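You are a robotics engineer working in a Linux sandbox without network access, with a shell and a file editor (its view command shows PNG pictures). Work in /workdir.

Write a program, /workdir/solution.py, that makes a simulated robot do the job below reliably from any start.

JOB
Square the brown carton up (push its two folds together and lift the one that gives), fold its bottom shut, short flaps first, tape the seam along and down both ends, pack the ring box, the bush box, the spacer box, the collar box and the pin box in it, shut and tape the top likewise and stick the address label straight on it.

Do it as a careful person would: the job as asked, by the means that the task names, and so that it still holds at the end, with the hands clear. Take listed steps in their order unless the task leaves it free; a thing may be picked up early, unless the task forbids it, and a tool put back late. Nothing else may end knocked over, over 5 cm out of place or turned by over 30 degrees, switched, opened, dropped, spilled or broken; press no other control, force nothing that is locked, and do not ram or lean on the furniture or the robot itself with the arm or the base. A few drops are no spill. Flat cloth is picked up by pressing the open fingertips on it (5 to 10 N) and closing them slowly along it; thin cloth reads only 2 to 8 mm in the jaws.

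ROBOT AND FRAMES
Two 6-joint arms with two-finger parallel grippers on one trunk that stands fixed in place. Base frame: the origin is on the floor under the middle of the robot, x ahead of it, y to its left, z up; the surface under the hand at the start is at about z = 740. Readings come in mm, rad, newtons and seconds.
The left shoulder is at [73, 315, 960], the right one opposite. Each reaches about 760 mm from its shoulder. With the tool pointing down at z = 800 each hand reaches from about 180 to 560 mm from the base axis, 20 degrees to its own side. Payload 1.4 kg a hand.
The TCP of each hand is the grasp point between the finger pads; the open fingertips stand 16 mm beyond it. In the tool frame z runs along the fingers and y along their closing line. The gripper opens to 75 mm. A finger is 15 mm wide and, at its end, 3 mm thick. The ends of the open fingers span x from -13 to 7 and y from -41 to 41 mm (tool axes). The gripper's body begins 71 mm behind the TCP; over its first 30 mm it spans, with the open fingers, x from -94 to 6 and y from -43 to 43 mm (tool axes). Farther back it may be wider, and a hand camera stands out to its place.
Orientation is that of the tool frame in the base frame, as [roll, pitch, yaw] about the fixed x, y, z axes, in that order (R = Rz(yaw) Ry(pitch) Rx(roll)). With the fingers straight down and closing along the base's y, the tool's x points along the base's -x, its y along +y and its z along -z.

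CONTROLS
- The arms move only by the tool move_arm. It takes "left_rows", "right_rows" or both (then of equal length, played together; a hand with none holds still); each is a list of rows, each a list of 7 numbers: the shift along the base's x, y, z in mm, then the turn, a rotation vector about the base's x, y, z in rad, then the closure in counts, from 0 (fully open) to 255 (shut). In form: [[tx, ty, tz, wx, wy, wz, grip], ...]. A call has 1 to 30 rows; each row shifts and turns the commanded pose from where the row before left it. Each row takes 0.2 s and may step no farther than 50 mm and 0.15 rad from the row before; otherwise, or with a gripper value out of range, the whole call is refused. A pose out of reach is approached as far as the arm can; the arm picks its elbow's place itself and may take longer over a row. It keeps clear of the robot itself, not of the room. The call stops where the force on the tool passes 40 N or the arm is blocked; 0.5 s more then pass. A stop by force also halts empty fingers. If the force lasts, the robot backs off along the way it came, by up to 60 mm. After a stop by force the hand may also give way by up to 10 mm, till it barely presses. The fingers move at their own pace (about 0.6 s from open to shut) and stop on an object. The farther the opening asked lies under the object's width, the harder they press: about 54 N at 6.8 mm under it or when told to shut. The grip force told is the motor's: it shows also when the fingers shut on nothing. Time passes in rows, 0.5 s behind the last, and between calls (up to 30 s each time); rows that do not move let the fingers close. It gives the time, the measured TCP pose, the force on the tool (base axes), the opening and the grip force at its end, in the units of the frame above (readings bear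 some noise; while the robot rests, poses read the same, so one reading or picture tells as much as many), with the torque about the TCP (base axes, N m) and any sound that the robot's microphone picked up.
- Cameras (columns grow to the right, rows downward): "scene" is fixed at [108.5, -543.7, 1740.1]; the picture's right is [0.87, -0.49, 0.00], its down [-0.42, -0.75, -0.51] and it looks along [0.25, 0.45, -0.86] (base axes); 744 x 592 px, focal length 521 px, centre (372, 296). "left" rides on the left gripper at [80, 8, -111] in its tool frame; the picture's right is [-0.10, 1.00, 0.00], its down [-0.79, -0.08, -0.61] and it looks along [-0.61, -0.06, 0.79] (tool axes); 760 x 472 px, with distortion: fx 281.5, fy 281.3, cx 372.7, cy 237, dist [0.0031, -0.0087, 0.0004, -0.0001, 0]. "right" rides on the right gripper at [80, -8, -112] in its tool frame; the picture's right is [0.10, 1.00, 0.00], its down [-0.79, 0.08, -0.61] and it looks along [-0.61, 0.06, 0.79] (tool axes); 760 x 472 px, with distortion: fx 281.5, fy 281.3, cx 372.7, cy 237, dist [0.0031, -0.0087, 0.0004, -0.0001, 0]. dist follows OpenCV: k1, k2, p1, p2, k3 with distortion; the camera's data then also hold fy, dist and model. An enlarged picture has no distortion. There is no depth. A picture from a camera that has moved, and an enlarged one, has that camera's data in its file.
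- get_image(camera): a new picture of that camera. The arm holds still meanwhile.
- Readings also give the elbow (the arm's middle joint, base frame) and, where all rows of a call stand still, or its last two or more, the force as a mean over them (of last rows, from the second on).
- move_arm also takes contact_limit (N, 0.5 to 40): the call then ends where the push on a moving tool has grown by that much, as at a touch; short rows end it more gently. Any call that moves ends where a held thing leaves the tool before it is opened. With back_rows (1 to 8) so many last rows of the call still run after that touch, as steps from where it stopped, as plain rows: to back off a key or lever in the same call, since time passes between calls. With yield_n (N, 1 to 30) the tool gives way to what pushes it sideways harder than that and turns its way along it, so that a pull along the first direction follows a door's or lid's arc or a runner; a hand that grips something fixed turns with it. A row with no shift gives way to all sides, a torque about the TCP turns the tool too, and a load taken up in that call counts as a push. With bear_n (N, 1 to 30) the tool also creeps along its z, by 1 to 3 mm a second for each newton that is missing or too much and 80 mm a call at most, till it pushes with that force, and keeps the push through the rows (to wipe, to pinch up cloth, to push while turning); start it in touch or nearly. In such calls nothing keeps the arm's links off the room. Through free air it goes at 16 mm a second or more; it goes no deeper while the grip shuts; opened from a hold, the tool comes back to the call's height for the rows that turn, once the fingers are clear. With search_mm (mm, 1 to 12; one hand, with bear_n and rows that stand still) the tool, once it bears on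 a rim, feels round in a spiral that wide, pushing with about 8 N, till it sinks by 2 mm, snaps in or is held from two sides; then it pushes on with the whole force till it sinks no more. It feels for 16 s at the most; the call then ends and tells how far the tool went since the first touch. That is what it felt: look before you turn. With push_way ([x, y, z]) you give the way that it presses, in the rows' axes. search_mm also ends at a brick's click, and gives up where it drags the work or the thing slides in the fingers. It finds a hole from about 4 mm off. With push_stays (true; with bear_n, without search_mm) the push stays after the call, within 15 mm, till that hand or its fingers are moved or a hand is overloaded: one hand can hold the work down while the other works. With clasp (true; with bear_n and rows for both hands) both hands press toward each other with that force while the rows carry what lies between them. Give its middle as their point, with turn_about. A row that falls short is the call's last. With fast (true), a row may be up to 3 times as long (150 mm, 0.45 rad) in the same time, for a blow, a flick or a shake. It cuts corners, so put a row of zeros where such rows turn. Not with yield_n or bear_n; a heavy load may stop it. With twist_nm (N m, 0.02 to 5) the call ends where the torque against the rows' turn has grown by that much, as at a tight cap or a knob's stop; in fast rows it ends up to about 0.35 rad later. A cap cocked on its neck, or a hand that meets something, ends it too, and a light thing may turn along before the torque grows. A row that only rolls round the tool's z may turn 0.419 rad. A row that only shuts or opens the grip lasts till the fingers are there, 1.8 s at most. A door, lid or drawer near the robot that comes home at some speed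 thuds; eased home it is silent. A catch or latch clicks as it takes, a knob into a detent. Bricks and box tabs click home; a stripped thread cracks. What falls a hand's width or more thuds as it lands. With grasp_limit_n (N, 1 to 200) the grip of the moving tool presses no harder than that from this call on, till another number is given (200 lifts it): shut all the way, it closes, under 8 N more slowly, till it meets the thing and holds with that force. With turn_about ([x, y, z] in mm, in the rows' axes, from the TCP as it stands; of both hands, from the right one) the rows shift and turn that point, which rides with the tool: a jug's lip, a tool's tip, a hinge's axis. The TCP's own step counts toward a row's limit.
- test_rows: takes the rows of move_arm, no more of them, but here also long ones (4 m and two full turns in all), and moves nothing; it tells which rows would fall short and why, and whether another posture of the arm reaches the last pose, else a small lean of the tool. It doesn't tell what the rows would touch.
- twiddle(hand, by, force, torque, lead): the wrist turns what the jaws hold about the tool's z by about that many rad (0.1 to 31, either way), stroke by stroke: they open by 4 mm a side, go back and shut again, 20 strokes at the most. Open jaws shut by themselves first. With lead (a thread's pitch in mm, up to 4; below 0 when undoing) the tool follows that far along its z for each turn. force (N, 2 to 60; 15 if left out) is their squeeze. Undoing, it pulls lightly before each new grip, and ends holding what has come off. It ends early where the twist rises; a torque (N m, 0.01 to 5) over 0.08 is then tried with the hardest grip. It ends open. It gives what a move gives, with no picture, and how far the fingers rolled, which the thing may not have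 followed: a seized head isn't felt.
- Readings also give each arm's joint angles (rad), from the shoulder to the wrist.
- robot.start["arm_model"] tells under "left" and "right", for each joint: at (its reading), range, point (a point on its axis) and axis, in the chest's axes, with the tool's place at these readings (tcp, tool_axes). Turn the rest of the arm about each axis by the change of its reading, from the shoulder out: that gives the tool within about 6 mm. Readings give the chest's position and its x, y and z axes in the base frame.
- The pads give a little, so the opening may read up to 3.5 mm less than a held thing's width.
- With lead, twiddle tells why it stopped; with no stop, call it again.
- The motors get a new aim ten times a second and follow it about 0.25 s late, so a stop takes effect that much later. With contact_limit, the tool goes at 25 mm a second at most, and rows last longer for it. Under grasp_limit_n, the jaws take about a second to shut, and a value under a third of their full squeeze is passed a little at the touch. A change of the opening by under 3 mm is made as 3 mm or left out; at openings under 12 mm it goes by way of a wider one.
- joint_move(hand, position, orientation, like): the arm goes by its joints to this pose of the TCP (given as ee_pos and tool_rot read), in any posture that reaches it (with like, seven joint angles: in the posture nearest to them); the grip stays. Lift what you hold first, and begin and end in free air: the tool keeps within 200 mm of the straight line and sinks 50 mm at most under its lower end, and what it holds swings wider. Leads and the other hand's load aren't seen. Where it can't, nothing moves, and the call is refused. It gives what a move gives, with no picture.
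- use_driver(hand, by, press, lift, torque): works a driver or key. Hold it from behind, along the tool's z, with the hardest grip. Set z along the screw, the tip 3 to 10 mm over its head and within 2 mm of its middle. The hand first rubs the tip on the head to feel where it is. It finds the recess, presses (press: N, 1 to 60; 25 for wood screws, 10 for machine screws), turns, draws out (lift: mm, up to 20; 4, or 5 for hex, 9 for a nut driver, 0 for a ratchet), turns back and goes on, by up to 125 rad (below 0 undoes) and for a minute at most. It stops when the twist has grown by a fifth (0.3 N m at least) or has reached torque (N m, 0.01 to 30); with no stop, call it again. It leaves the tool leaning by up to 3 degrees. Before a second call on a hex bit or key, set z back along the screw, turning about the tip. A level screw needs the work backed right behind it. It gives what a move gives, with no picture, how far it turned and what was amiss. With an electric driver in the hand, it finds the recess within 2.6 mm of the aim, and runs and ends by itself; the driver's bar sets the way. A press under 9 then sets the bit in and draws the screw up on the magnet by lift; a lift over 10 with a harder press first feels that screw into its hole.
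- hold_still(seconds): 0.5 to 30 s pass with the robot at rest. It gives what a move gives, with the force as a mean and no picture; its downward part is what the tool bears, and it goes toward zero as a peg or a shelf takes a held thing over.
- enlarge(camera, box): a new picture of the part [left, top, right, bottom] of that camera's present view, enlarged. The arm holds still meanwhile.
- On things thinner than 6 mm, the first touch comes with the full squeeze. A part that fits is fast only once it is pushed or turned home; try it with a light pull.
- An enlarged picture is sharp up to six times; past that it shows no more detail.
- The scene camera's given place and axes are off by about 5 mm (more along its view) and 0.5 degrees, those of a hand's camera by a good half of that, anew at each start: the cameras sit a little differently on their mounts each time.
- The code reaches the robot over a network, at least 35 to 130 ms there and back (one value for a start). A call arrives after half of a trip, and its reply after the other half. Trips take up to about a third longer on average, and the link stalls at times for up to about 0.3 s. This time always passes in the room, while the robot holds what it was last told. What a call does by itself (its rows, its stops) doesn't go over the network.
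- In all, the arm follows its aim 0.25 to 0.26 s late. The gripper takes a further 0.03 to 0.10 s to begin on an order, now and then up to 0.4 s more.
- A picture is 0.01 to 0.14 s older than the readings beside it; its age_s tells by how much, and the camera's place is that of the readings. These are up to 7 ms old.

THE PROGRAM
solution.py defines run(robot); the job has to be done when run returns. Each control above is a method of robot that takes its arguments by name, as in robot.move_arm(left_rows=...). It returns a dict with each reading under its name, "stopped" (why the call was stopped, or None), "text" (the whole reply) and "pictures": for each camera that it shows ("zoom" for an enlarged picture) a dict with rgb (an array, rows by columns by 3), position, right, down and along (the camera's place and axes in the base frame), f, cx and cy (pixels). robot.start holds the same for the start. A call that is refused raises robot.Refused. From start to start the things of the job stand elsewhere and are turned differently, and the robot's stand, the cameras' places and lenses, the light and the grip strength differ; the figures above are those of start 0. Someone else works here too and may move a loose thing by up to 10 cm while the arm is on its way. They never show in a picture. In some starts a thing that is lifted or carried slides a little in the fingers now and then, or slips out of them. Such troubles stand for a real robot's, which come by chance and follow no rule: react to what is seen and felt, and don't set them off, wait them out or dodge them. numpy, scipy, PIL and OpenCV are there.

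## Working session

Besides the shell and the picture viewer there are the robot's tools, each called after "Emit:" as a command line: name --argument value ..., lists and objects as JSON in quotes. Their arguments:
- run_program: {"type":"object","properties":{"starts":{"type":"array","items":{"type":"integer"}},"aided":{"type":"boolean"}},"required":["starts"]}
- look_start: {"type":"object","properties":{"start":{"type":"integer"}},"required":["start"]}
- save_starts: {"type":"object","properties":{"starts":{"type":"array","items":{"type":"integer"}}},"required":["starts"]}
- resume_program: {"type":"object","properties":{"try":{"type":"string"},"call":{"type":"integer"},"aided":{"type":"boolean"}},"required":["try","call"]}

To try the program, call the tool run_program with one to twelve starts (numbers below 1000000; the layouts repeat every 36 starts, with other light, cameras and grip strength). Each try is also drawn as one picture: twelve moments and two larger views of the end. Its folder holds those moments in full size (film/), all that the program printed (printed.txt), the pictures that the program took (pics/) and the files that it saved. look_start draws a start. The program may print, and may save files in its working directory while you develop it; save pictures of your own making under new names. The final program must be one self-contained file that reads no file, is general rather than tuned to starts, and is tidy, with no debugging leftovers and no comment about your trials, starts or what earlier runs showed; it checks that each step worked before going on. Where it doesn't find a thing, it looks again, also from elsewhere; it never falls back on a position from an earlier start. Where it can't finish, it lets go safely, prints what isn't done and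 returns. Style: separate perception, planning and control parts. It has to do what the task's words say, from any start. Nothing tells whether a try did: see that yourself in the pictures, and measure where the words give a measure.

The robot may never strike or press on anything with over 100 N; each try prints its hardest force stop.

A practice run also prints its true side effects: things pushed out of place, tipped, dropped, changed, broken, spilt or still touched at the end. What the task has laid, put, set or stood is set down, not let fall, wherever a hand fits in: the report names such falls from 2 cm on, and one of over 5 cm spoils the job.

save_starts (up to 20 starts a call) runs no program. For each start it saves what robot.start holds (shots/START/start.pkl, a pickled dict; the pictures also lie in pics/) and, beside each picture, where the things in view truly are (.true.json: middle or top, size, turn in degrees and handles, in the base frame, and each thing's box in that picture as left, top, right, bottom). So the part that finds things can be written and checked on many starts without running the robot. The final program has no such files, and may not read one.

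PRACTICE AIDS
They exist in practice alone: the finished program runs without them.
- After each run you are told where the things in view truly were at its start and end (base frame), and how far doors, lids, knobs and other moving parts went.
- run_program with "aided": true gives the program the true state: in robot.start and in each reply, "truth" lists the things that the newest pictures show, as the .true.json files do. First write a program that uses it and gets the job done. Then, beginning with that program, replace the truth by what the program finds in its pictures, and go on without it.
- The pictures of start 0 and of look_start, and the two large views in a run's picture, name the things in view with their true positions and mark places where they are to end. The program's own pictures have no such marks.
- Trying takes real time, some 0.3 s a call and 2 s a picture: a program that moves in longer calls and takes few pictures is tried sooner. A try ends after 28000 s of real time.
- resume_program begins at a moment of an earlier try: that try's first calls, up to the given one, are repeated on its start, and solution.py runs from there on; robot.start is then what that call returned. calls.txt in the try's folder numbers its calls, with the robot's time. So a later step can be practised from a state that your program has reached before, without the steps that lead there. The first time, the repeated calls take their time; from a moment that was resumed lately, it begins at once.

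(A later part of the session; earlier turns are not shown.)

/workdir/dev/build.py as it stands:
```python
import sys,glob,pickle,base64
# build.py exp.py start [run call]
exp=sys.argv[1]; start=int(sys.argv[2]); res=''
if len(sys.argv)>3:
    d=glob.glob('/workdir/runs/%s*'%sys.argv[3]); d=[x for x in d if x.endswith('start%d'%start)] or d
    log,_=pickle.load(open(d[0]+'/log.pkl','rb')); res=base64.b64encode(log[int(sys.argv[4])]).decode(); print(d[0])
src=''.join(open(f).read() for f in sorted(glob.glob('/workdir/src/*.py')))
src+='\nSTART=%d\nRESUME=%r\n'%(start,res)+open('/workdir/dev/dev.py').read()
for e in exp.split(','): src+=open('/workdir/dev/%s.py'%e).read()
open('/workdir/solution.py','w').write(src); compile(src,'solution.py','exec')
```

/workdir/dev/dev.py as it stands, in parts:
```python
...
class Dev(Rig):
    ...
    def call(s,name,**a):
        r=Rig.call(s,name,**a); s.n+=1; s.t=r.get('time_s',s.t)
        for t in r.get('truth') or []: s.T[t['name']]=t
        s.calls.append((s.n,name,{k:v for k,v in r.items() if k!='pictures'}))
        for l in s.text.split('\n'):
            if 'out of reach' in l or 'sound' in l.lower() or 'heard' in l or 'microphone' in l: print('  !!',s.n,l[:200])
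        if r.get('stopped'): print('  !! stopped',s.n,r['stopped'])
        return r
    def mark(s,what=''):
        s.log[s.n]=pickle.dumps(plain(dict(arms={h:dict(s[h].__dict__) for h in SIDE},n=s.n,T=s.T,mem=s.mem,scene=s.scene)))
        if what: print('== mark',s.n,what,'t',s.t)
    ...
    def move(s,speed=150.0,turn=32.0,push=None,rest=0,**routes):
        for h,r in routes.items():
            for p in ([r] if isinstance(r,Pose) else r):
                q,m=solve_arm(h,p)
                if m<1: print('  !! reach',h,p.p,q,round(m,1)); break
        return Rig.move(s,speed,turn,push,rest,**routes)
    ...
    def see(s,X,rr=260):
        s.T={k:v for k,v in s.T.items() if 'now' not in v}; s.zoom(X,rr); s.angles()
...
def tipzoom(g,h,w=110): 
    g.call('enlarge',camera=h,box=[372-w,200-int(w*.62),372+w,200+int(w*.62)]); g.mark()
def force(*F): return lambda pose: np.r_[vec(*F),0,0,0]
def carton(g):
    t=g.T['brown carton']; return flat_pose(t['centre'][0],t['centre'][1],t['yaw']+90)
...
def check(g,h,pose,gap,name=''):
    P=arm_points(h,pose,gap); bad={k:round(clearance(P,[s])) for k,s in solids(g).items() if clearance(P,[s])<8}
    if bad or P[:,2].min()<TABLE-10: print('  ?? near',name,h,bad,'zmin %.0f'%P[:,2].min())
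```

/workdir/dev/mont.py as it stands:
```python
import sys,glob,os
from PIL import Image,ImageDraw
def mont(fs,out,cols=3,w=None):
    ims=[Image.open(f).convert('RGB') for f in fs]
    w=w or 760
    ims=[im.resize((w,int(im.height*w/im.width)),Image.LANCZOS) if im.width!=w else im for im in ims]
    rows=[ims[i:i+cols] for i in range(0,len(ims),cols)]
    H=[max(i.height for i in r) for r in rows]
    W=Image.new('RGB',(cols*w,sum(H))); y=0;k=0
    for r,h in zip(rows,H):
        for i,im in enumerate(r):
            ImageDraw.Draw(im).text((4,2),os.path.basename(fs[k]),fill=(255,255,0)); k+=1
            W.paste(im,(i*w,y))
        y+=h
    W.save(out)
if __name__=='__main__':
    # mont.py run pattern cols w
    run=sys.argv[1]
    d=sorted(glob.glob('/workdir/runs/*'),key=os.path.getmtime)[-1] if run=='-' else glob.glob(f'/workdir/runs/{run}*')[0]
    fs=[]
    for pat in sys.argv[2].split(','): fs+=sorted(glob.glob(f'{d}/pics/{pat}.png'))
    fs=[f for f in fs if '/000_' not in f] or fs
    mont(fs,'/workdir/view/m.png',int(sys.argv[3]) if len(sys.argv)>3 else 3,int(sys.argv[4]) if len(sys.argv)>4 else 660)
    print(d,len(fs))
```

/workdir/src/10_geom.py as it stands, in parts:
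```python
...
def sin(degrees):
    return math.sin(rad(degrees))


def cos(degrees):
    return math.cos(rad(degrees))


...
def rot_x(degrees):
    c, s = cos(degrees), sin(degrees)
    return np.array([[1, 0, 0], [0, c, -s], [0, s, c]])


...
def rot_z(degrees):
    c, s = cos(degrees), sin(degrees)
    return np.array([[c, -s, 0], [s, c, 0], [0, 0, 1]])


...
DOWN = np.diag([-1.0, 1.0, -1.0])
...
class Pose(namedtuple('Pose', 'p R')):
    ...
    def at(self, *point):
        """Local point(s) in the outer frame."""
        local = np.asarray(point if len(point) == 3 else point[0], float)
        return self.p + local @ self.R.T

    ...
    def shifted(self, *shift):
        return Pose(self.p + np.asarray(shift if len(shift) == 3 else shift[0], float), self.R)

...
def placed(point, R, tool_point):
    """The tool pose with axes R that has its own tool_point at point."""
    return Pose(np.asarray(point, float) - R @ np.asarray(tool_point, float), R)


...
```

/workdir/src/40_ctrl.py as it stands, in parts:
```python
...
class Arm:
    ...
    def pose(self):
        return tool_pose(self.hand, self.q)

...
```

View /workdir/view/m.png

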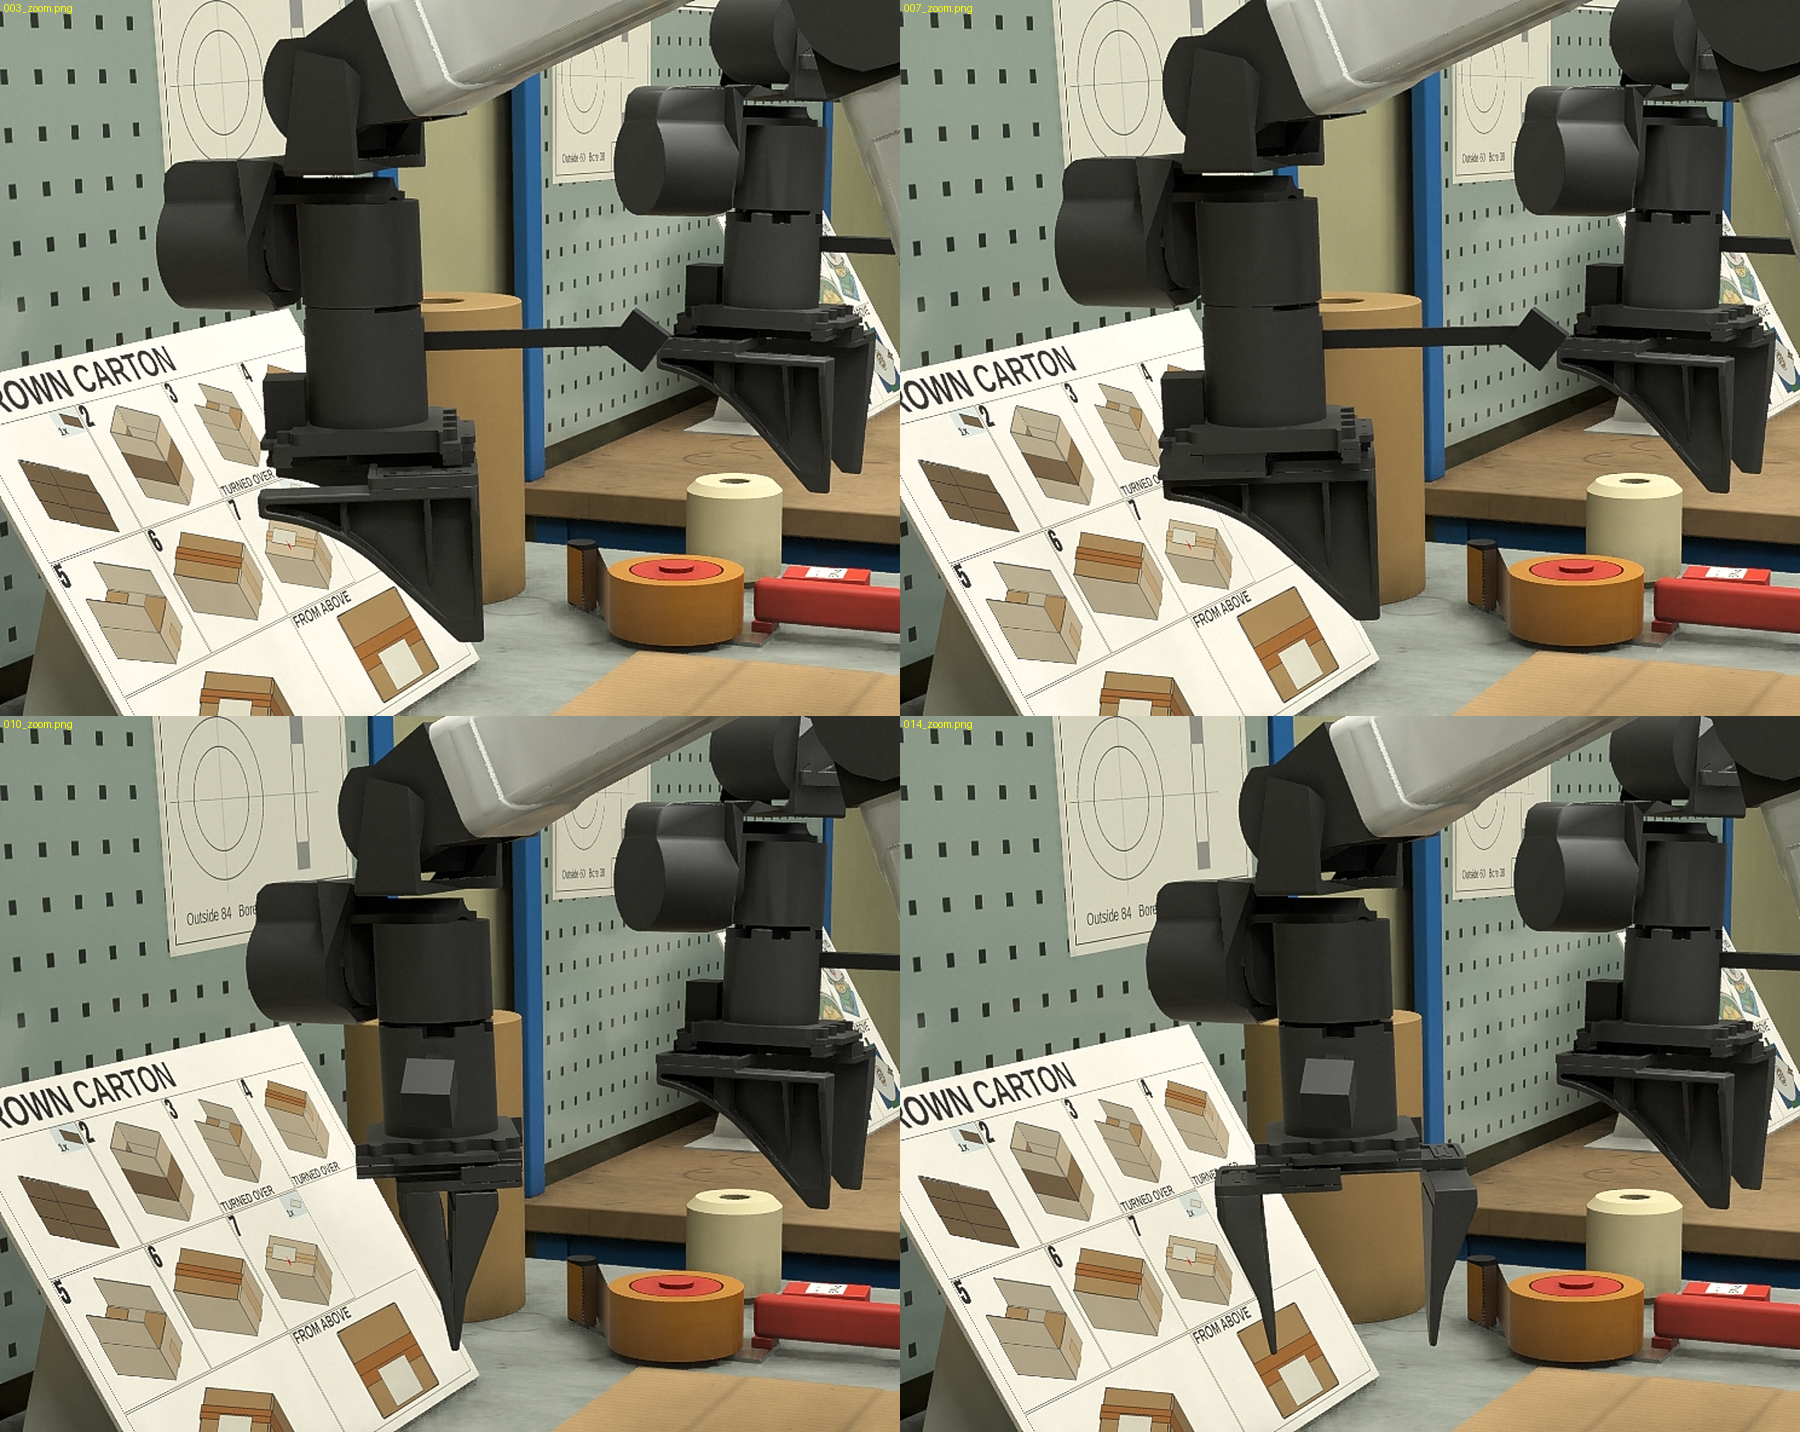

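```bash
cd /workdir; cat > dev/e14.py <<'E'
def opened(g): return max([abs(t['now']-(178 if 'back' in k else 2)) for k,t in g.T.items() if 'wall' in k] or [0])
@guarded
def run(g):
    K=carton(g)
    def L(y,z,lean): return K@placed((0,y,z),rot_x(-lean)@rot_z(90)@DOWN,(6,0,16))
    def R(y,z,lean): return K@placed((0,y,z),rot_x(lean)@rot_z(-90)@DOWN,(6,0,16))
    print(L(0,0,0).R[:,0],R(0,0,0).R[:,0])
    g.move(left=L(100,90,8),right=R(-260,90,-6))
    g.move(left=L(130,30,8),right=R(-300,30,-6)); check(g,'right',R(-300,0,-6),0); check(g,'left',L(130,0,8),0)
    g.move(40,left=L(130,-4,8),right=R(-300,-4,-6)); g.mark('down')
    g.move(30,left=L(120,-3,8),right=R(-290,-3,-6))
    g.see(K.at(0,-80,60)); tipzoom(g,'right',180); tipzoom(g,'left',180)
    for F in (8,16,24,32):
        g.move(30,push={'left':force(0,-F,0),'right':force(0,F,0)},rest=3,left=g['left'].aim,right=g['right'].aim)
        print('F',F,g['left'].force,g['right'].force)
        g.see(K.at(0,-80,60))
        if opened(g)>15: return
    for z in (8,16,30,50):
        g.move(30,push={'left':force(0,-F,0),'right':force(0,F,F*z/410)},rest=3,left=g['left'].aim,right=R(-290,z,-6-z/7))
        g.see(K.at(0,-80,60))
        if opened(g)>15: return
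E
python3 dev/build.py e14 6 012 8
```

```text
/workdir/runs/012_start6
```

Emit:
resume_program --try "012_start6" --call 8 --aided true

```text
start 6: the program ran to its end; ended at 37 s after 23 calls; force stops 0; side effects: order carton back is still touched; order carton left is still touched; picture: runs/014_start6/film.png
truly, at the start (base frame, mm): brown carton middle [502.0, 14.0, 742.0], turned -88.0 degrees; ring box middle [533.0, 234.0, 760.0], turned -174.0 degrees; brown carton inside top [457.0, 13.0, 828.0], turned -88.0 degrees; bush box middle [364.0, 417.0, 757.0], turned -82.0 degrees; spacer box middle [357.0, 302.0, 755.0], turned 174.0 degrees; collar box middle [513.0, 358.0, 756.0], turned 44.0 degrees; pin box middle [321.0, -524.0, 754.0], turned 103.0 degrees; address label middle [632.0, 310.0, 815.0], turned -103.0 degrees; red tape gun middle [484.0, -373.0, 769.0], turned -3.0 degrees; brown carton right bottom flap middle [417.0, -193.0, 745.0], turned to -0.0 degrees (shut 90.0, open 0.0); brown carton back bottom flap middle [412.0, -158.0, 752.0], turned to 0.0 degrees (shut 90.0, open 0.0); delivery note pad middle [530.0, 470.0, 746.0], turned -93.0 degrees; twine spool middle [610.0, -570.0, 785.0], turned -90.0 degrees; brown carton back wall middle [506.0, -156.0, 752.0], turned to 178.0 degrees (shut 90.0, open 0.0); brown carton right top flap middle [597.0, -188.0, 745.0], turned to -0.0 degrees (shut 90.0, open 0.0)
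truly, at the end (base frame, mm): brown carton middle [423.0, 49.0, 742.0], turned -90.0 degrees; ring box middle [533.0, 234.0, 760.0], turned -174.0 degrees; brown carton inside top [379.0, 50.0, 829.0], turned -90.0 degrees; bush box middle [364.0, 417.0, 757.0], turned -82.0 degrees; spacer box middle [357.0, 302.0, 755.0], turned 174.0 degrees; collar box middle [513.0, 358.0, 756.0], turned 44.0 degrees; pin box middle [321.0, -524.0, 754.0], turned 103.0 degrees; address label middle [632.0, 310.0, 815.0], turned -103.0 degrees; brown carton left wall middle [424.0, 94.0, 784.0], turned to 26.8 degrees (shut 90.0, open 0.0); brown carton left top flap middle [514.0, 93.0, 784.0], turned to 0.0 degrees (shut 90.0, open 0.0); brown carton back wall middle [422.0, -102.0, 824.0], turned to 153.2 degrees (shut 90.0, open 0.0); brown carton left bottom flap middle [334.0, 95.0, 784.0], turned to 0.0 degrees (shut 90.0, open 0.0); brown carton right bottom flap middle [332.0, -147.0, 782.0], turned to 0.0 degrees (shut 90.0, open 0.0); brown carton back bottom flap middle [328.0, -102.0, 824.0], turned to 0.0 degrees (shut 90.0, open 0.0); brown carton front top flap middle [517.0, 48.0, 742.0], turned to 0.1 degrees (shut 90.0, open 0.0); brown carton back top flap middle [516.0, -103.0, 824.0], turned to 0.0 degrees (shut 90.0, open 0.0)
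truly, parts that move: brown carton right bottom flap turns from 90 (shut) to 0 (open) degrees: -0 at the start, -0 to -0 on the way, 0 at the end; brown carton back bottom flap turns from 90 (shut) to 0 (open) degrees: 0 at the start, 0 to 0 on the way, 0 at the end; brown carton back wall turns from 90 (shut) to 0 (open) degrees: 178 at the start, 151.3 to 178 on the way, 153.2 at the end; brown carton right top flap turns from 90 (shut) to 0 (open) degrees: -0 at the start, -0 to -0 on the way, -0 at the end; brown carton left wall turns from 90 (shut) to 0 (open) degrees: 2 at the start, 2 to 28.7 on the way, 26.8 at the end; brown carton left bottom flap turns from 90 (shut) to 0 (open) degrees: 0 at the start, 0 to 0 on the way, 0 at the end; brown carton back top flap turns from 90 (shut) to 0 (open) degrees: 0 at the start, 0 to 0 on the way, 0 at the end; brown carton left top flap turns from 90 (shut) to 0 (open) degrees: 0 at the start, 0 to 0 on the way, 0 at the end
bb=0 lb=0 rb=0 lt=0 rt=-0 bw=178 lw=2 [423.0, 49.0, 742.0] [240.0, 101.0, 4.0] -89.0 0
18 L [425.8 169.3 755.6] e [ 2.8 -4.9  3.6] dq [ 0.4 -0.4 -0.1 -0.4 -0.6  0.3] g0
18 R [ 421.3 -243.9  756.8] e [-1.7  4.4  3.3] dq [ 0.3 -0.4 -0.2  1.  -1.   0.2] g0
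F 16 [-5.4 16.4  1.9] [ -8.  -17.5   1.1]
   #19 bb=0 lb=0 rb=0 lt=0 rt=-0 bw=178 lw=2 [423.0, 49.0, 742.0] [240.0, 101.0, 4.0] -89.0 0
20 L [426.3 167.3 755.6] e [ 3.3 -6.9  3.6] dq [ 0.5 -0.1 -0.4 -0.3 -1.   0.3] g0
20 R [ 421.5 -241.2  757.7] e [-1.5  7.1  4.2] dq [ 0.5 -0.5 -0.2  1.  -1.4  0.3] g0
F 24 [-6.5 24.2  0.4] [ -2.9 -22.4   1.5]
   #21 bb=0 lb=0 rb=0 lt=0 rt=-0 bw=178 lw=2 [424.0, 49.0, 742.0] [240.0, 101.0, 4.0] -89.0 0
  !! stopped 22 stopped in row 5 (right hand): the arm was blocked (hand on something outside); the commanded pose is now the measured one
22 L [427.1 171.4 754.7] e [0. 0. 0.] dq [ 0. -0. -0.  0. -0. -0.] g0
22 R [ 421.3 -246.2  756.6] e [0. 0. 0.] dq [ 0.  0. -0. -0. -0. -0.] g0
F 32 [0.1 3.  0.4] [ 0.3 -3.8 -0.7]
   #23 bb=0 lb=0 rb=0 lt=0 rt=-0 bw=178 lw=2 [424.0, 49.0, 742.0] [240.0, 101.0, 4.0] -90.0 0
  !! stopped 24 stopped in row 9 (right hand): the arm was blocked (hand on something outside); the commanded pose is now the measured one
24 L [427.1 171.7 754.6] e [0. 0. 0.] dq [ 0. -0. -0.  0. -0. -0.] g0
24 R [ 418.6 -245.4  759.2] e [0. 0. 0.] dq [-0. -0.  0.  0. -0. -0.] g0
   #25 bb=0 lb=0 rb=0 lt=0 rt=-0 bw=177 lw=3 [423.0, 49.0, 742.0] [240.0, 101.0, 4.0] -90.0 0
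26 L [427.5 165.1 756.7] e [ 0.3 -6.6  2.1] dq [ 0.5 -0.1 -0.  -0.4 -1.1  0.1] g0
26 R [ 417.2 -237.   772.4] e [-5.8 10.6 -0.3] dq [ 0.2  0.5 -0.4  1.4 -3.4  0.2] g0
   #27 bb=0 lb=0 rb=0 lt=0 rt=-0 bw=173 lw=7 [423.0, 50.0, 742.0] [240.0, 101.0, 4.0] -90.0 0
  !! stopped 28 stopped in row 1 (right hand): the arm was blocked (hand on something outside); the commanded pose is now the measured one
28 L [427.8 171.6 754.7] e [0. 0. 0.] dq [-0. -0.  0. -0. -0. -0.] g0
28 R [ 417.5 -243.5  771.8] e [0. 0. 0.] dq [-0. -0. -0.  0. -0. -0.] g0
   #29 bb=0 lb=0 rb=0 lt=0 rt=-0 bw=173 lw=7 [423.0, 49.0, 742.0] [240.0, 101.0, 4.0] -90.0 0
  !! stopped 30 stopped in row 12 (left hand): the arm was blocked (hand on something outside); the commanded pose is now the measured one
30 L [427.9 171.9 754.5] e [0. 0. 0.] dq [ 0. -0. -0.  0. -0. -0.] g0
30 R [ 418.6 -226.2  832.4] e [0. 0. 0.] dq [-0.  0. -0. -0. -0. -0.] g0
   #31 bb=0 lb=0 rb=0 ft=0 lt=0 rt=-0 bw=153 lw=27 [423.0, 49.0, 742.0] [240.0, 101.0, 4.0] -90.0 0
```

```bash
cd /workdir; python3 dev/mont.py - '*zoom' 4 480
```

```text
/workdir/runs/014_start6 12
```

View /workdir/view/m.png

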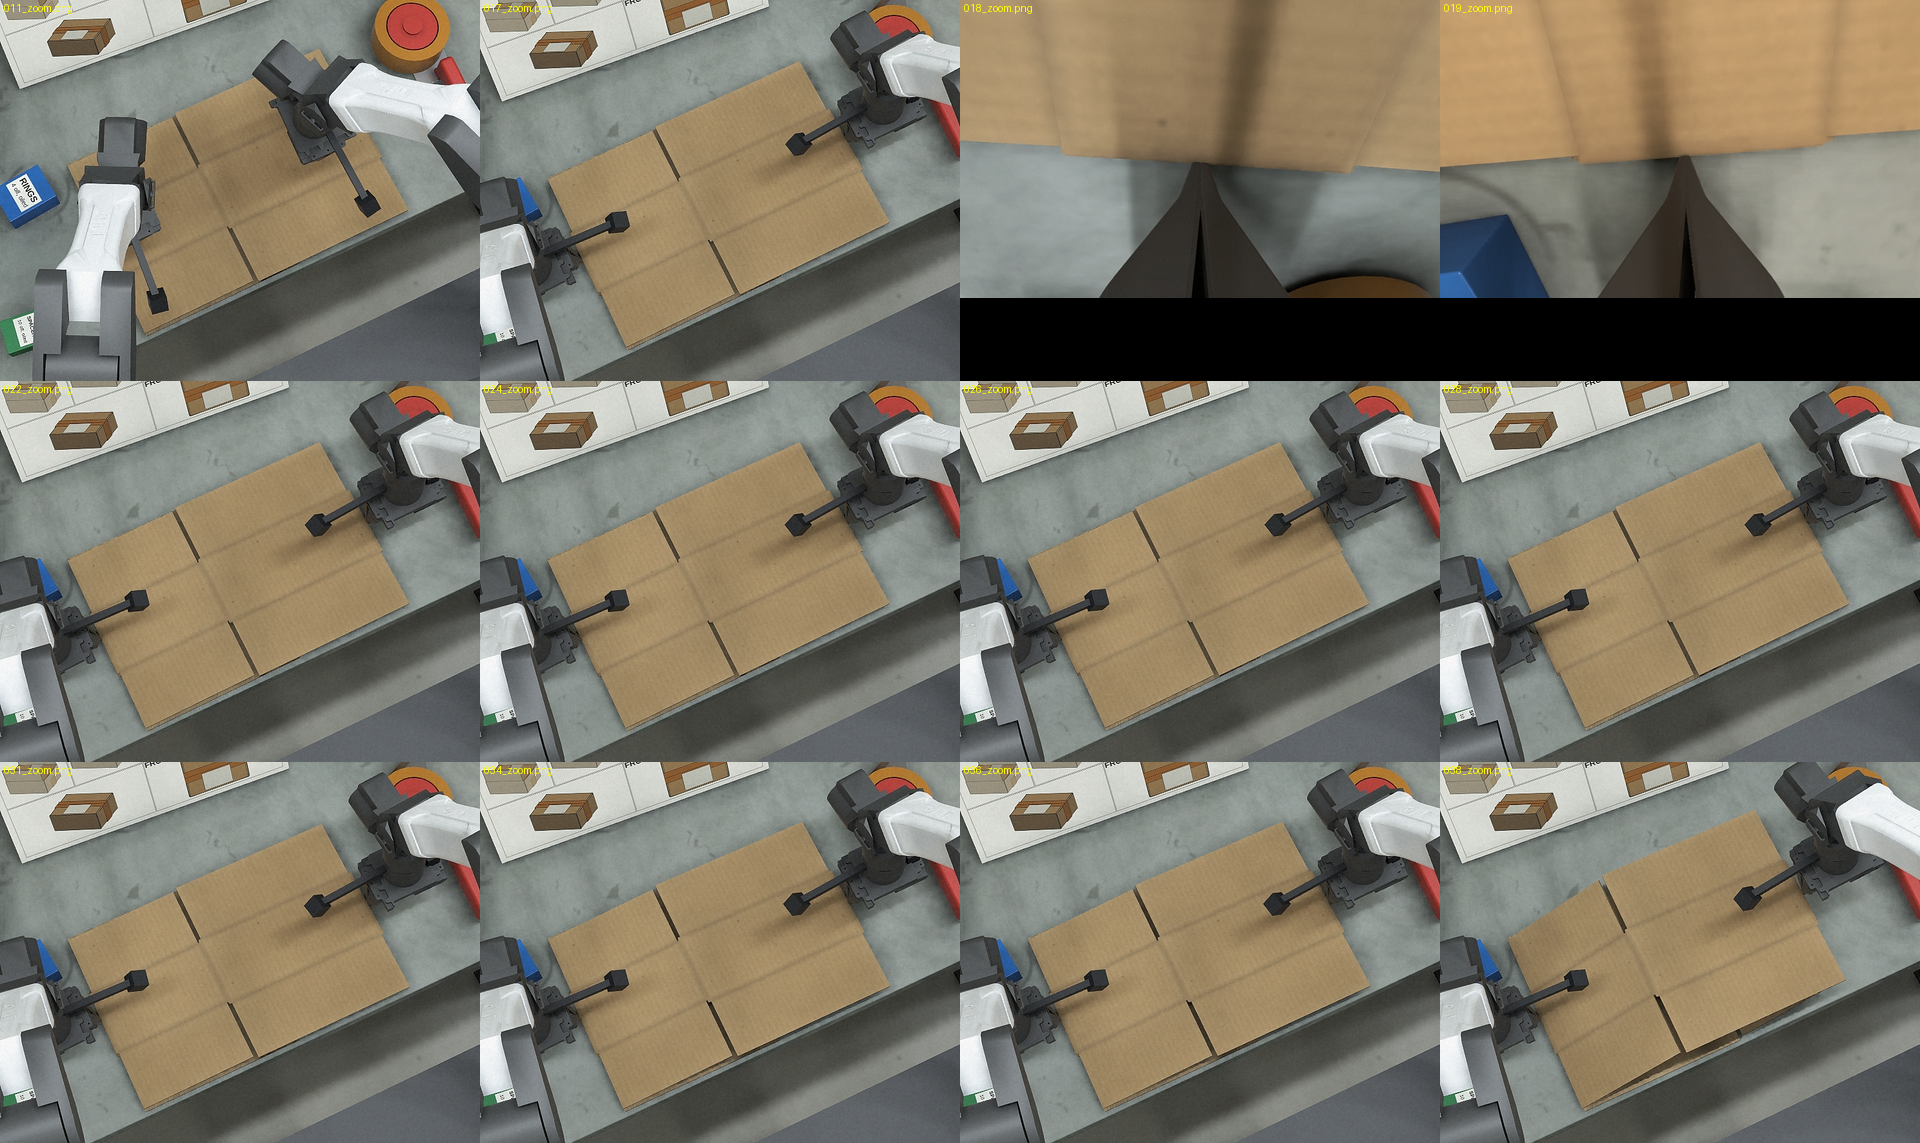

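```bash
cd /workdir; sed -n 1,22p runs/014_start6/printed.txt | cut -c1-150; cat >> dev/dev.py <<'E'
def opened(g): return max([abs(t['now']-(180 if 'back' in k else 0)) for k,t in g.T.items() if 'wall' in k] or [0])
E
cat > dev/e15.py <<'E'
@guarded
def run(g):
    K=carton(g); g.say=False
    def L(y,z,lean,yaw=90): return K@placed((0,y,z),rot_x(-lean)@rot_z(yaw)@DOWN,(6*sin(yaw),3*cos(yaw)*-1,16))
    def R(y,z,lean): return K@placed((0,y,z),rot_x(lean)@rot_z(-90)@DOWN,(6,0,16))
    for F in (5,9,13,17,21,25):
        P=lambda z:{'left':force(0,-F,0),'right':force(0,F,F*z/410)}
        g.move(30,push=P(0),rest=1,left=L(120,-1,8),right=R(-290,0,-6))
        g.move(30,push=P(25),rest=1,left=L(120,-1,8),right=R(-290,25,-8))
        print('F',F,g['left'].force,g['right'].force,g['right'].pose.p)
        g.see(K.at(0,-80,60))
        if opened(g)>6: break
        g.move(30,push=P(0),rest=1,left=L(120,-1,8),right=R(-290,0,-6))
    g.say=True
    def at(th):
        return L(121,0,8+np.clip((th-30)*0.25,0,30),np.clip(90-(th-15)*3,0,90)),R(-122-170*cos(th),170*sin(th)-4,-6+th*0.1)
    def arc(a,b,F=2):
        P=[at(t) for t in np.linspace(a,b,8)]
        g.move(70,push={'left':force(0,-F,0),'right':force(0,F,0)},left=[p[0] for p in P],right=[p[1] for p in P]); g.see(K.at(0,-80,60))
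    arc(14,30,8); arc(30,50,3); arc(50,70); arc(70,90); g.mark('square')
    g.move(50,right=g['right'].aim.shifted(0,-60,0)); g.see(K.at(0,-80,60))
    g.call('hold_still',seconds=5); g.see(K.at(0,-80,60))
E
python3 dev/build.py e15 6 014 15
```

```text
[-0. -1.  0.] [-0.  1.  0.]
9 L [418.3 154.7 839.3] e [-4.7  0.5 -5.7] dq [ 0.2  0.7  0.1  0.5  0.4 -0.3] g0
9 R [ 419.1 -218.1  842.7] e [-3.9  0.2 -3.8] dq [ 0.1  0.7 -0.1  0.6 -0.  -0.5] g0
10 L [421.1 182.8 785.7] e [-1.9 -1.4  0.7] dq [ 0.3 -0.3  0.3  0.1  0.2  0.2] g0
10 R [ 420.4 -258.6  788.5] e [-2.6 -0.3  2. ] dq [-0.1 -0.7  0.6  0.1 -0.1 -0.1] g0
11 L [422.  183.3 751.9] e [-1.  -0.8  0.9] dq [ 0.2 -0.4  0.4 -0.3  0.2 -0.2] g0
11 R [ 421.6 -258.5  754.3] e [-1.4 -0.2  1.7] dq [-0.1 -0.6  0.7 -0.3 -0.1 -0.4] g0
== mark 11 down t 19.6
12 L [423.3 174.3 752.7] e [0.3 0.1 0.7] dq [ 0.  -0.4  0.5 -0.6  0.1  0. ] g0
12 R [ 422.2 -249.4  755.1] e [-0.8 -1.2  1.6] dq [-0.2 -0.4  0.2  0.1 -0.1 -0.1] g0
   #13 bb=0 lb=0 rb=0 lt=0 rt=-0 bw=178 lw=2 [423.0, 49.0, 742.0] [240.0, 101.0, 4.0] -89.0 0
16 L [425.7 171.6 754.9] e [ 2.7 -2.5  2.9] dq [ 0.2 -0.4 -0.  -0.4 -0.3  0.3] g0
16 R [ 421.6 -246.1  755.9] e [-1.4  2.1  2.4] dq [ 0.1 -0.4  0.1  0.5 -0.6  0.2] g0
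F 8 [-3.8  8.4  2.3] [-6.3 -9.   1.9]
   #17 bb=0 lb=0 rb=0 lt=0 rt=-0 bw=178 lw=2 [423.0, 49.0, 742.0] [240.0, 101.0, 4.0] -89.0 0
18 L [425.8 169.3 755.6] e [ 2.8 -4.9  3.6] dq [ 0.4 -0.4 -0.1 -0.4 -0.6  0.3] g0
18 R [ 421.3 -243.9  756.8] e [-1.7  4.4  3.3] dq [ 0.3 -0.4 -0.2  1.  -1.   0.2] g0
F 16 [-5.4 16.4  1.9] [ -8.  -17.5   1.1]
   #19 bb=0 lb=0 rb=0 lt=0 rt=-0 bw=178 lw=2 [423.0, 49.0, 742.0] [240.0, 101.0, 4.0] -89.0 0
20 L [426.3 167.3 755.6] e [ 3.3 -6.9  3.6] dq [ 0.5 -0.1 -0.4 -0.3 -1.   0.3] g0
20 R [ 421.5 -241.2  757.7] e [-1.5  7.1  4.2] dq [ 0.5 -0.5 -0.2  1.  -1.4  0.3] g0
F 24 [-6.5 24.2  0.4] [ -2.9 -22.4   1.5]
/workdir/runs/014_start6
```

Emit:
resume_program --try "014_start6" --call 15 --aided true

```text
start 6: the program ran to its end; ended at 70 s after 36 calls; force stops 0; side effects: order carton right is still touched; order carton left is still touched; picture: runs/015_start6/film.png
truly, at the start (base frame, mm): brown carton middle [502.0, 14.0, 742.0], turned -88.0 degrees; ring box middle [533.0, 234.0, 760.0], turned -174.0 degrees; brown carton inside top [457.0, 13.0, 828.0], turned -88.0 degrees; bush box middle [364.0, 417.0, 757.0], turned -82.0 degrees; spacer box middle [357.0, 302.0, 755.0], turned 174.0 degrees; collar box middle [513.0, 358.0, 756.0], turned 44.0 degrees; pin box middle [321.0, -524.0, 754.0], turned 103.0 degrees; address label middle [632.0, 310.0, 815.0], turned -103.0 degrees; red tape gun middle [484.0, -373.0, 769.0], turned -3.0 degrees; brown carton right bottom flap middle [417.0, -193.0, 745.0], turned to -0.0 degrees (shut 90.0, open 0.0); brown carton back bottom flap middle [412.0, -158.0, 752.0], turned to 0.0 degrees (shut 90.0, open 0.0); delivery note pad middle [530.0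, 470.0, 746.0], turned -93.0 degrees; twine spool middle [610.0, -570.0, 785.0], turned -90.0 degrees; brown carton back wall middle [506.0, -156.0, 752.0], turned to 178.0 degrees (shut 90.0, open 0.0); brown carton right top flap middle [597.0, -188.0, 745.0], turned to -0.0 degrees (shut 90.0, open 0.0)
truly, at the end (base frame, mm): brown carton middle [416.0, 100.0, 788.0], turned -88.0 degrees; ring box middle [535.0, 254.0, 760.0], turned -178.0 degrees; brown carton inside top [370.0, 132.0, 868.0], turned -88.0 degrees; bush box middle [364.0, 417.0, 757.0], turned -82.0 degrees; spacer box middle [357.0, 302.0, 755.0], turned 174.0 degrees; collar box middle [513.0, 358.0, 756.0], turned 44.0 degrees; pin box middle [321.0, -524.0, 754.0], turned 103.0 degrees; address label middle [632.0, 310.0, 815.0], turned -103.0 degrees; brown carton left wall middle [415.0, 135.0, 781.0], turned to 2.1 degrees (shut 90.0, open 0.0); brown carton right wall middle [422.0, -88.0, 870.0], turned to 2.1 degrees (shut 90.0, open 0.0); brown carton left top flap middle [504.0, 138.0, 780.0], turned to 0.2 degrees (shut 90.0, open 0.0); brown carton right bottom flap middle [332.0, -91.0, 870.0], turned to -0.0 degrees (shut 90.0, open 0.0); brown carton back wall middle [421.0, -53.0, 863.0], turned to 177.9 degrees (shut 90.0, open 0.0); brown carton left bottom flap middle [325.0, 132.0, 781.0], turned to 0.0 degrees (shut 90.0, open 0.0); brown carton right top flap middle [512.0, -85.0, 870.0], turned to -0.0 degrees (shut 90.0, open 0.0); brown carton front top flap middle [510.0, 103.0, 788.0], turned to -0.0 degrees (shut 90.0, open 0.0)
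truly, parts that move: brown carton right bottom flap turns from 90 (shut) to 0 (open) degrees: -0 at the start, -0 to -0 on the way, -0 at the end; brown carton back bottom flap turns from 90 (shut) to 0 (open) degrees: 0 at the start, 0 to 0 on the way, 0 at the end; brown carton back wall turns from 90 (shut) to 0 (open) degrees: 178 at the start, 177.9 to 178 on the way, 177.9 at the end; brown carton right top flap turns from 90 (shut) to 0 (open) degrees: -0 at the start, -0 to -0 on the way, -0 at the end; brown carton left wall turns from 90 (shut) to 0 (open) degrees: 2 at the start, 2 to 2.1 on the way, 2.1 at the end; brown carton left bottom flap turns from 90 (shut) to 0 (open) degrees: 0 at the start, 0 to 0 on the way, 0 at the end; brown carton front bottom flap turns from 90 (shut) to 0 (open) degrees: 0.1 at the start, 0.1 to 0.1 on the way, 0.1 at the end; brown carton left top flap turns from 90 (shut) to 0 (open) degrees: 0 at the start, 0 to 0.2 on the way, 0.2 at the end
F 5 [ 6.6  2.6 -1.4] [-1.3 -6.  -3.8] [ 424.8 -244.3  778.2]
   #18 bb=0 lb=0 bt=0 ft=0 lt=0 bw=178 lw=2 [423.0, 51.0, 748.0] [240.0, 101.0, 4.0] -89.0 3
F 9 [ 4.8  6.2 -2. ] [-1.  -9.9 -3.8] [ 425.6 -242.9  778.3]
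   #22 bb=0 lb=0 bt=0 ft=0 lt=0 bw=178 lw=2 [423.0, 51.0, 748.0] [240.0, 101.0, 4.0] -89.0 3
F 13 [ 5.   9.4 -1.3] [ -0.7 -13.3  -4.4] [ 425.8 -241.   780.7]
   #26 bb=0 lb=0 bt=0 ft=0 lt=0 bw=178 lw=2 [423.0, 51.0, 749.0] [240.0, 101.0, 4.0] -89.0 3
F 17 [ 3.7 14.2 -2. ] [ -0.3 -17.4  -3.8] [ 428.1 -239.9  781.3]
   #30 bb=0 lb=0 bt=0 ft=0 lt=0 bw=178 lw=2 [424.0, 52.0, 749.0] [240.0, 101.0, 4.0] -88.0 3
F 21 [ 5.8 17.5 -1.9] [ -1.1 -20.3  -3.5] [ 428.3 -238.3  782.5]
   #34 bb=0 lb=0 bt=0 ft=0 lt=0 bw=178 lw=2 [424.0, 52.0, 749.0] [240.0, 101.0, 4.0] -88.0 4
F 25 [ 3.2 21.4 -1.6] [ -0.6 -24.6  -2.5] [ 430.4 -236.6  784.8]
   #38 bb=0 lb=0 bt=0 ft=0 lt=0 bw=178 lw=2 [424.0, 52.0, 750.0] [240.0, 101.0, 4.0] -88.0 4
40 L [421.6 176.8 754.7] e [-0.7  0.1 -0.6] dq [-0.2  0.1  0.   0.1 -0.4  0.3] g0
40 R [ 428.9 -230.9  835.4] e [ 1.1 -5.6 -1.9] dq [-0.4  0.2 -0.1 -0.1  1.1  0.1] g0
   #41 bb=0 fb=0 lb=0 bt=0 ft=0 lt=0 bw=178 lw=2 [419.0, 57.0, 765.0] [240.0, 101.0, 4.0] -87.0 11
42 L [420.9 188.7 754.3] e [ 0.1 12.2 -0.6] dq [-0.5 -0.2  0.   0.8  3.  -0.2] g0
42 R [ 426.7 -206.3  879.8] e [ -0.5 -18.4  -2.5] dq [-1.3  0.1  0.   1.   3.1 -0.1] g0
   #43 bb=0 fb=0 lb=0 rb=-0 ft=0 lt=0 bw=178 lw=2 [415.0, 73.0, 778.0] [240.0, 101.0, 4.0] -87.0 18
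44 L [421.7 199.5 753.9] e [ 1.  21.8 -0.4] dq [-1.1 -0.6 -0.   1.4  5.  -1. ] g0
44 R [ 423.4 -183.2  909.9] e [ -2.8 -45.8  -1.7] dq [-3.1 -0.8  0.5  3.6  7.6 -0.4] g0
   #45 lb=0 rb=-0 ft=0 lt=0 rt=-0 bw=178 lw=2 rw=2 [415.0, 87.0, 787.0] [240.0, 101.0, 4.0] -88.0 22
46 L [422.6 214.6 752.4] e [ 1.8 35.7 -1.1] dq [-2.  -0.8 -0.4  2.6  7.8 -1.9] g0
46 R [ 423.2 -155.3  927.5] e [ -2.  -75.5   5.9] dq [-4.4 -2.3  0.4  7.7 12.8  0. ] g0
   #47 lb=0 rb=-0 ft=-0 lt=0 rt=-0 bw=178 lw=2 rw=2 [416.0, 105.0, 792.0] [240.0, 101.0, 4.0] -88.0 25
== mark 47 square t 61.7
48 R [ 422.3 -170.4  914.1] e [ -2.9 -30.6  -7.5] dq [-1.4 -0.2  0.8  2.   6.6 -0.2] g0
   #49 lb=0 rb=-0 ft=-0 lt=0 rt=-0 bw=178 lw=2 rw=2 [416.0, 101.0, 788.0] [240.0, 101.0, 4.0] -88.0 23
   #51 lb=0 rb=-0 ft=-0 lt=0 rt=-0 bw=178 lw=2 rw=2 [416.0, 100.0, 788.0] [240.0, 101.0, 4.0] -88.0 23
```

```bash
cd /workdir; python3 dev/mont.py - '*zoom' 4 480
```

```text
/workdir/runs/015_start6 13
```

View /workdir/view/m.png

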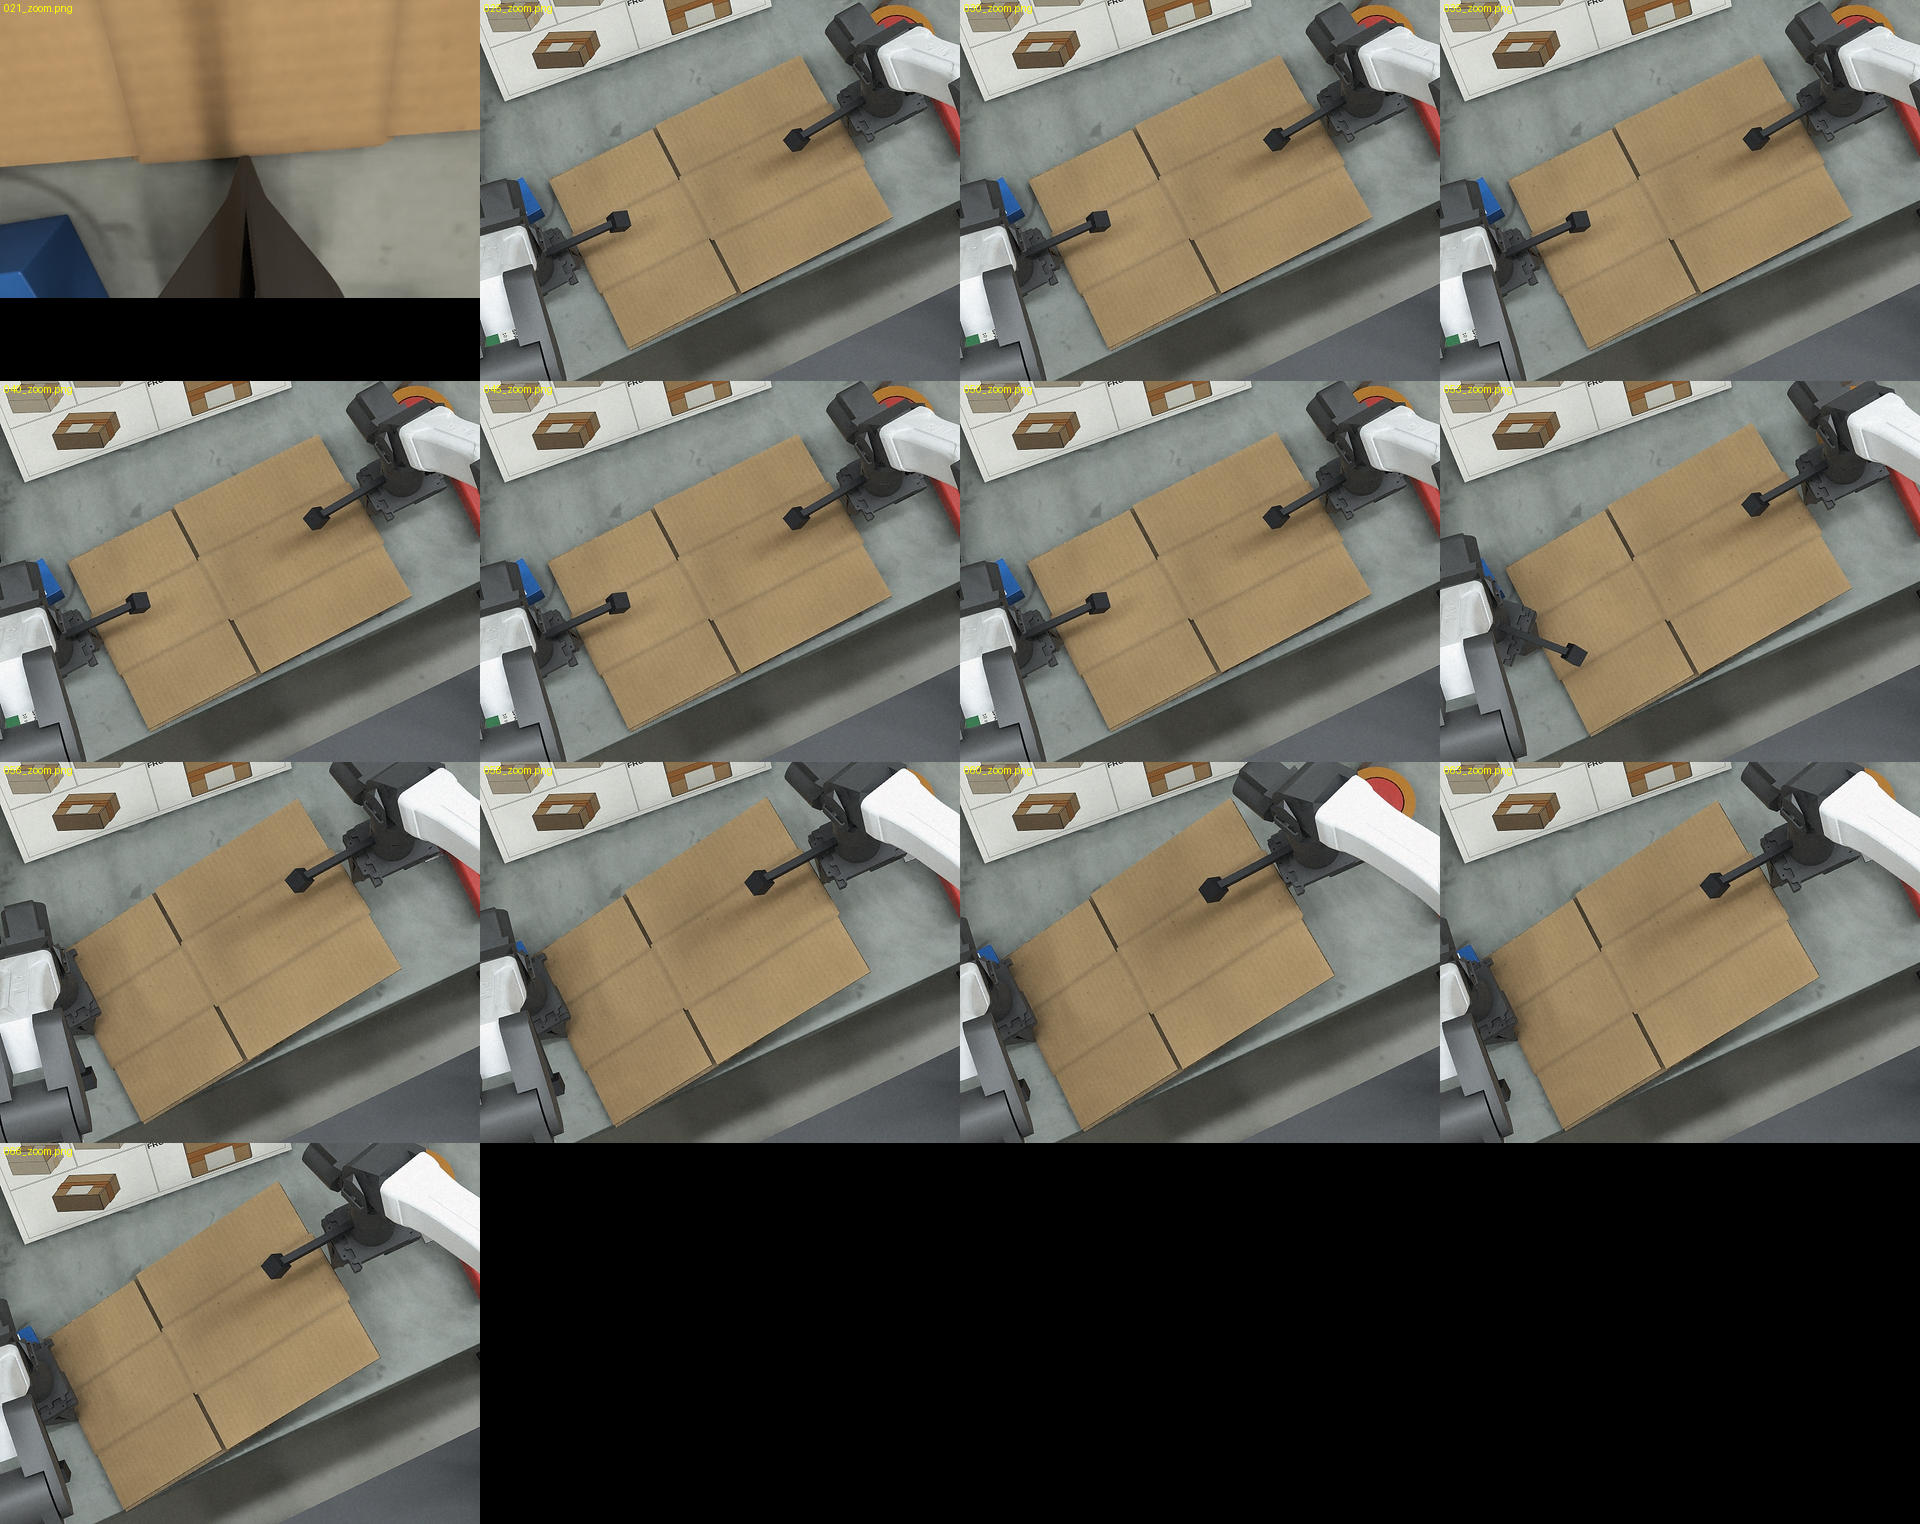

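```bash
cd /workdir; cat > dev/e16.py <<'E'
@guarded
def run(g):
    K=carton(g)
    def L(y,z,lean,yaw=90): return K@placed((0,y,z),rot_x(-lean)@rot_z(yaw)@DOWN,(6*sin(yaw),3*cos(yaw)*-1,16))
    def R(y,z,lean): return K@placed((0,y,z),rot_x(lean)@rot_z(-90)@DOWN,(6,0,16))
    def at(th):
        return L(123,0,8+np.clip((th-30)*0.3,0,30),np.clip(90-(th-20)*3,0,90)),R(-121-170*cos(th),170*sin(th)-2,-6+th*0.1)
    def arc(a,b,F=2):
        P=[at(t) for t in np.linspace(a,b,8)]
        g.move(70,push={'left':force(0,-F,0),'right':force(0,F,0)},left=[p[0] for p in P],right=[p[1] for p in P]); g.see(K.at(0,-80,60)); print(g['right'].force)
    arc(27,45,3); arc(45,65); arc(65,90); g.mark('square')
    for d in (10,20,30):
        g.move(50,right=g['right'].aim.shifted(0,-d,0)); g.see(K.at(0,-80,60))
    g.call('hold_still',seconds=5); g.see(K.at(0,-80,60))
E
python3 dev/build.py e16 6 014 31
```

```text
/workdir/runs/014_start6
```

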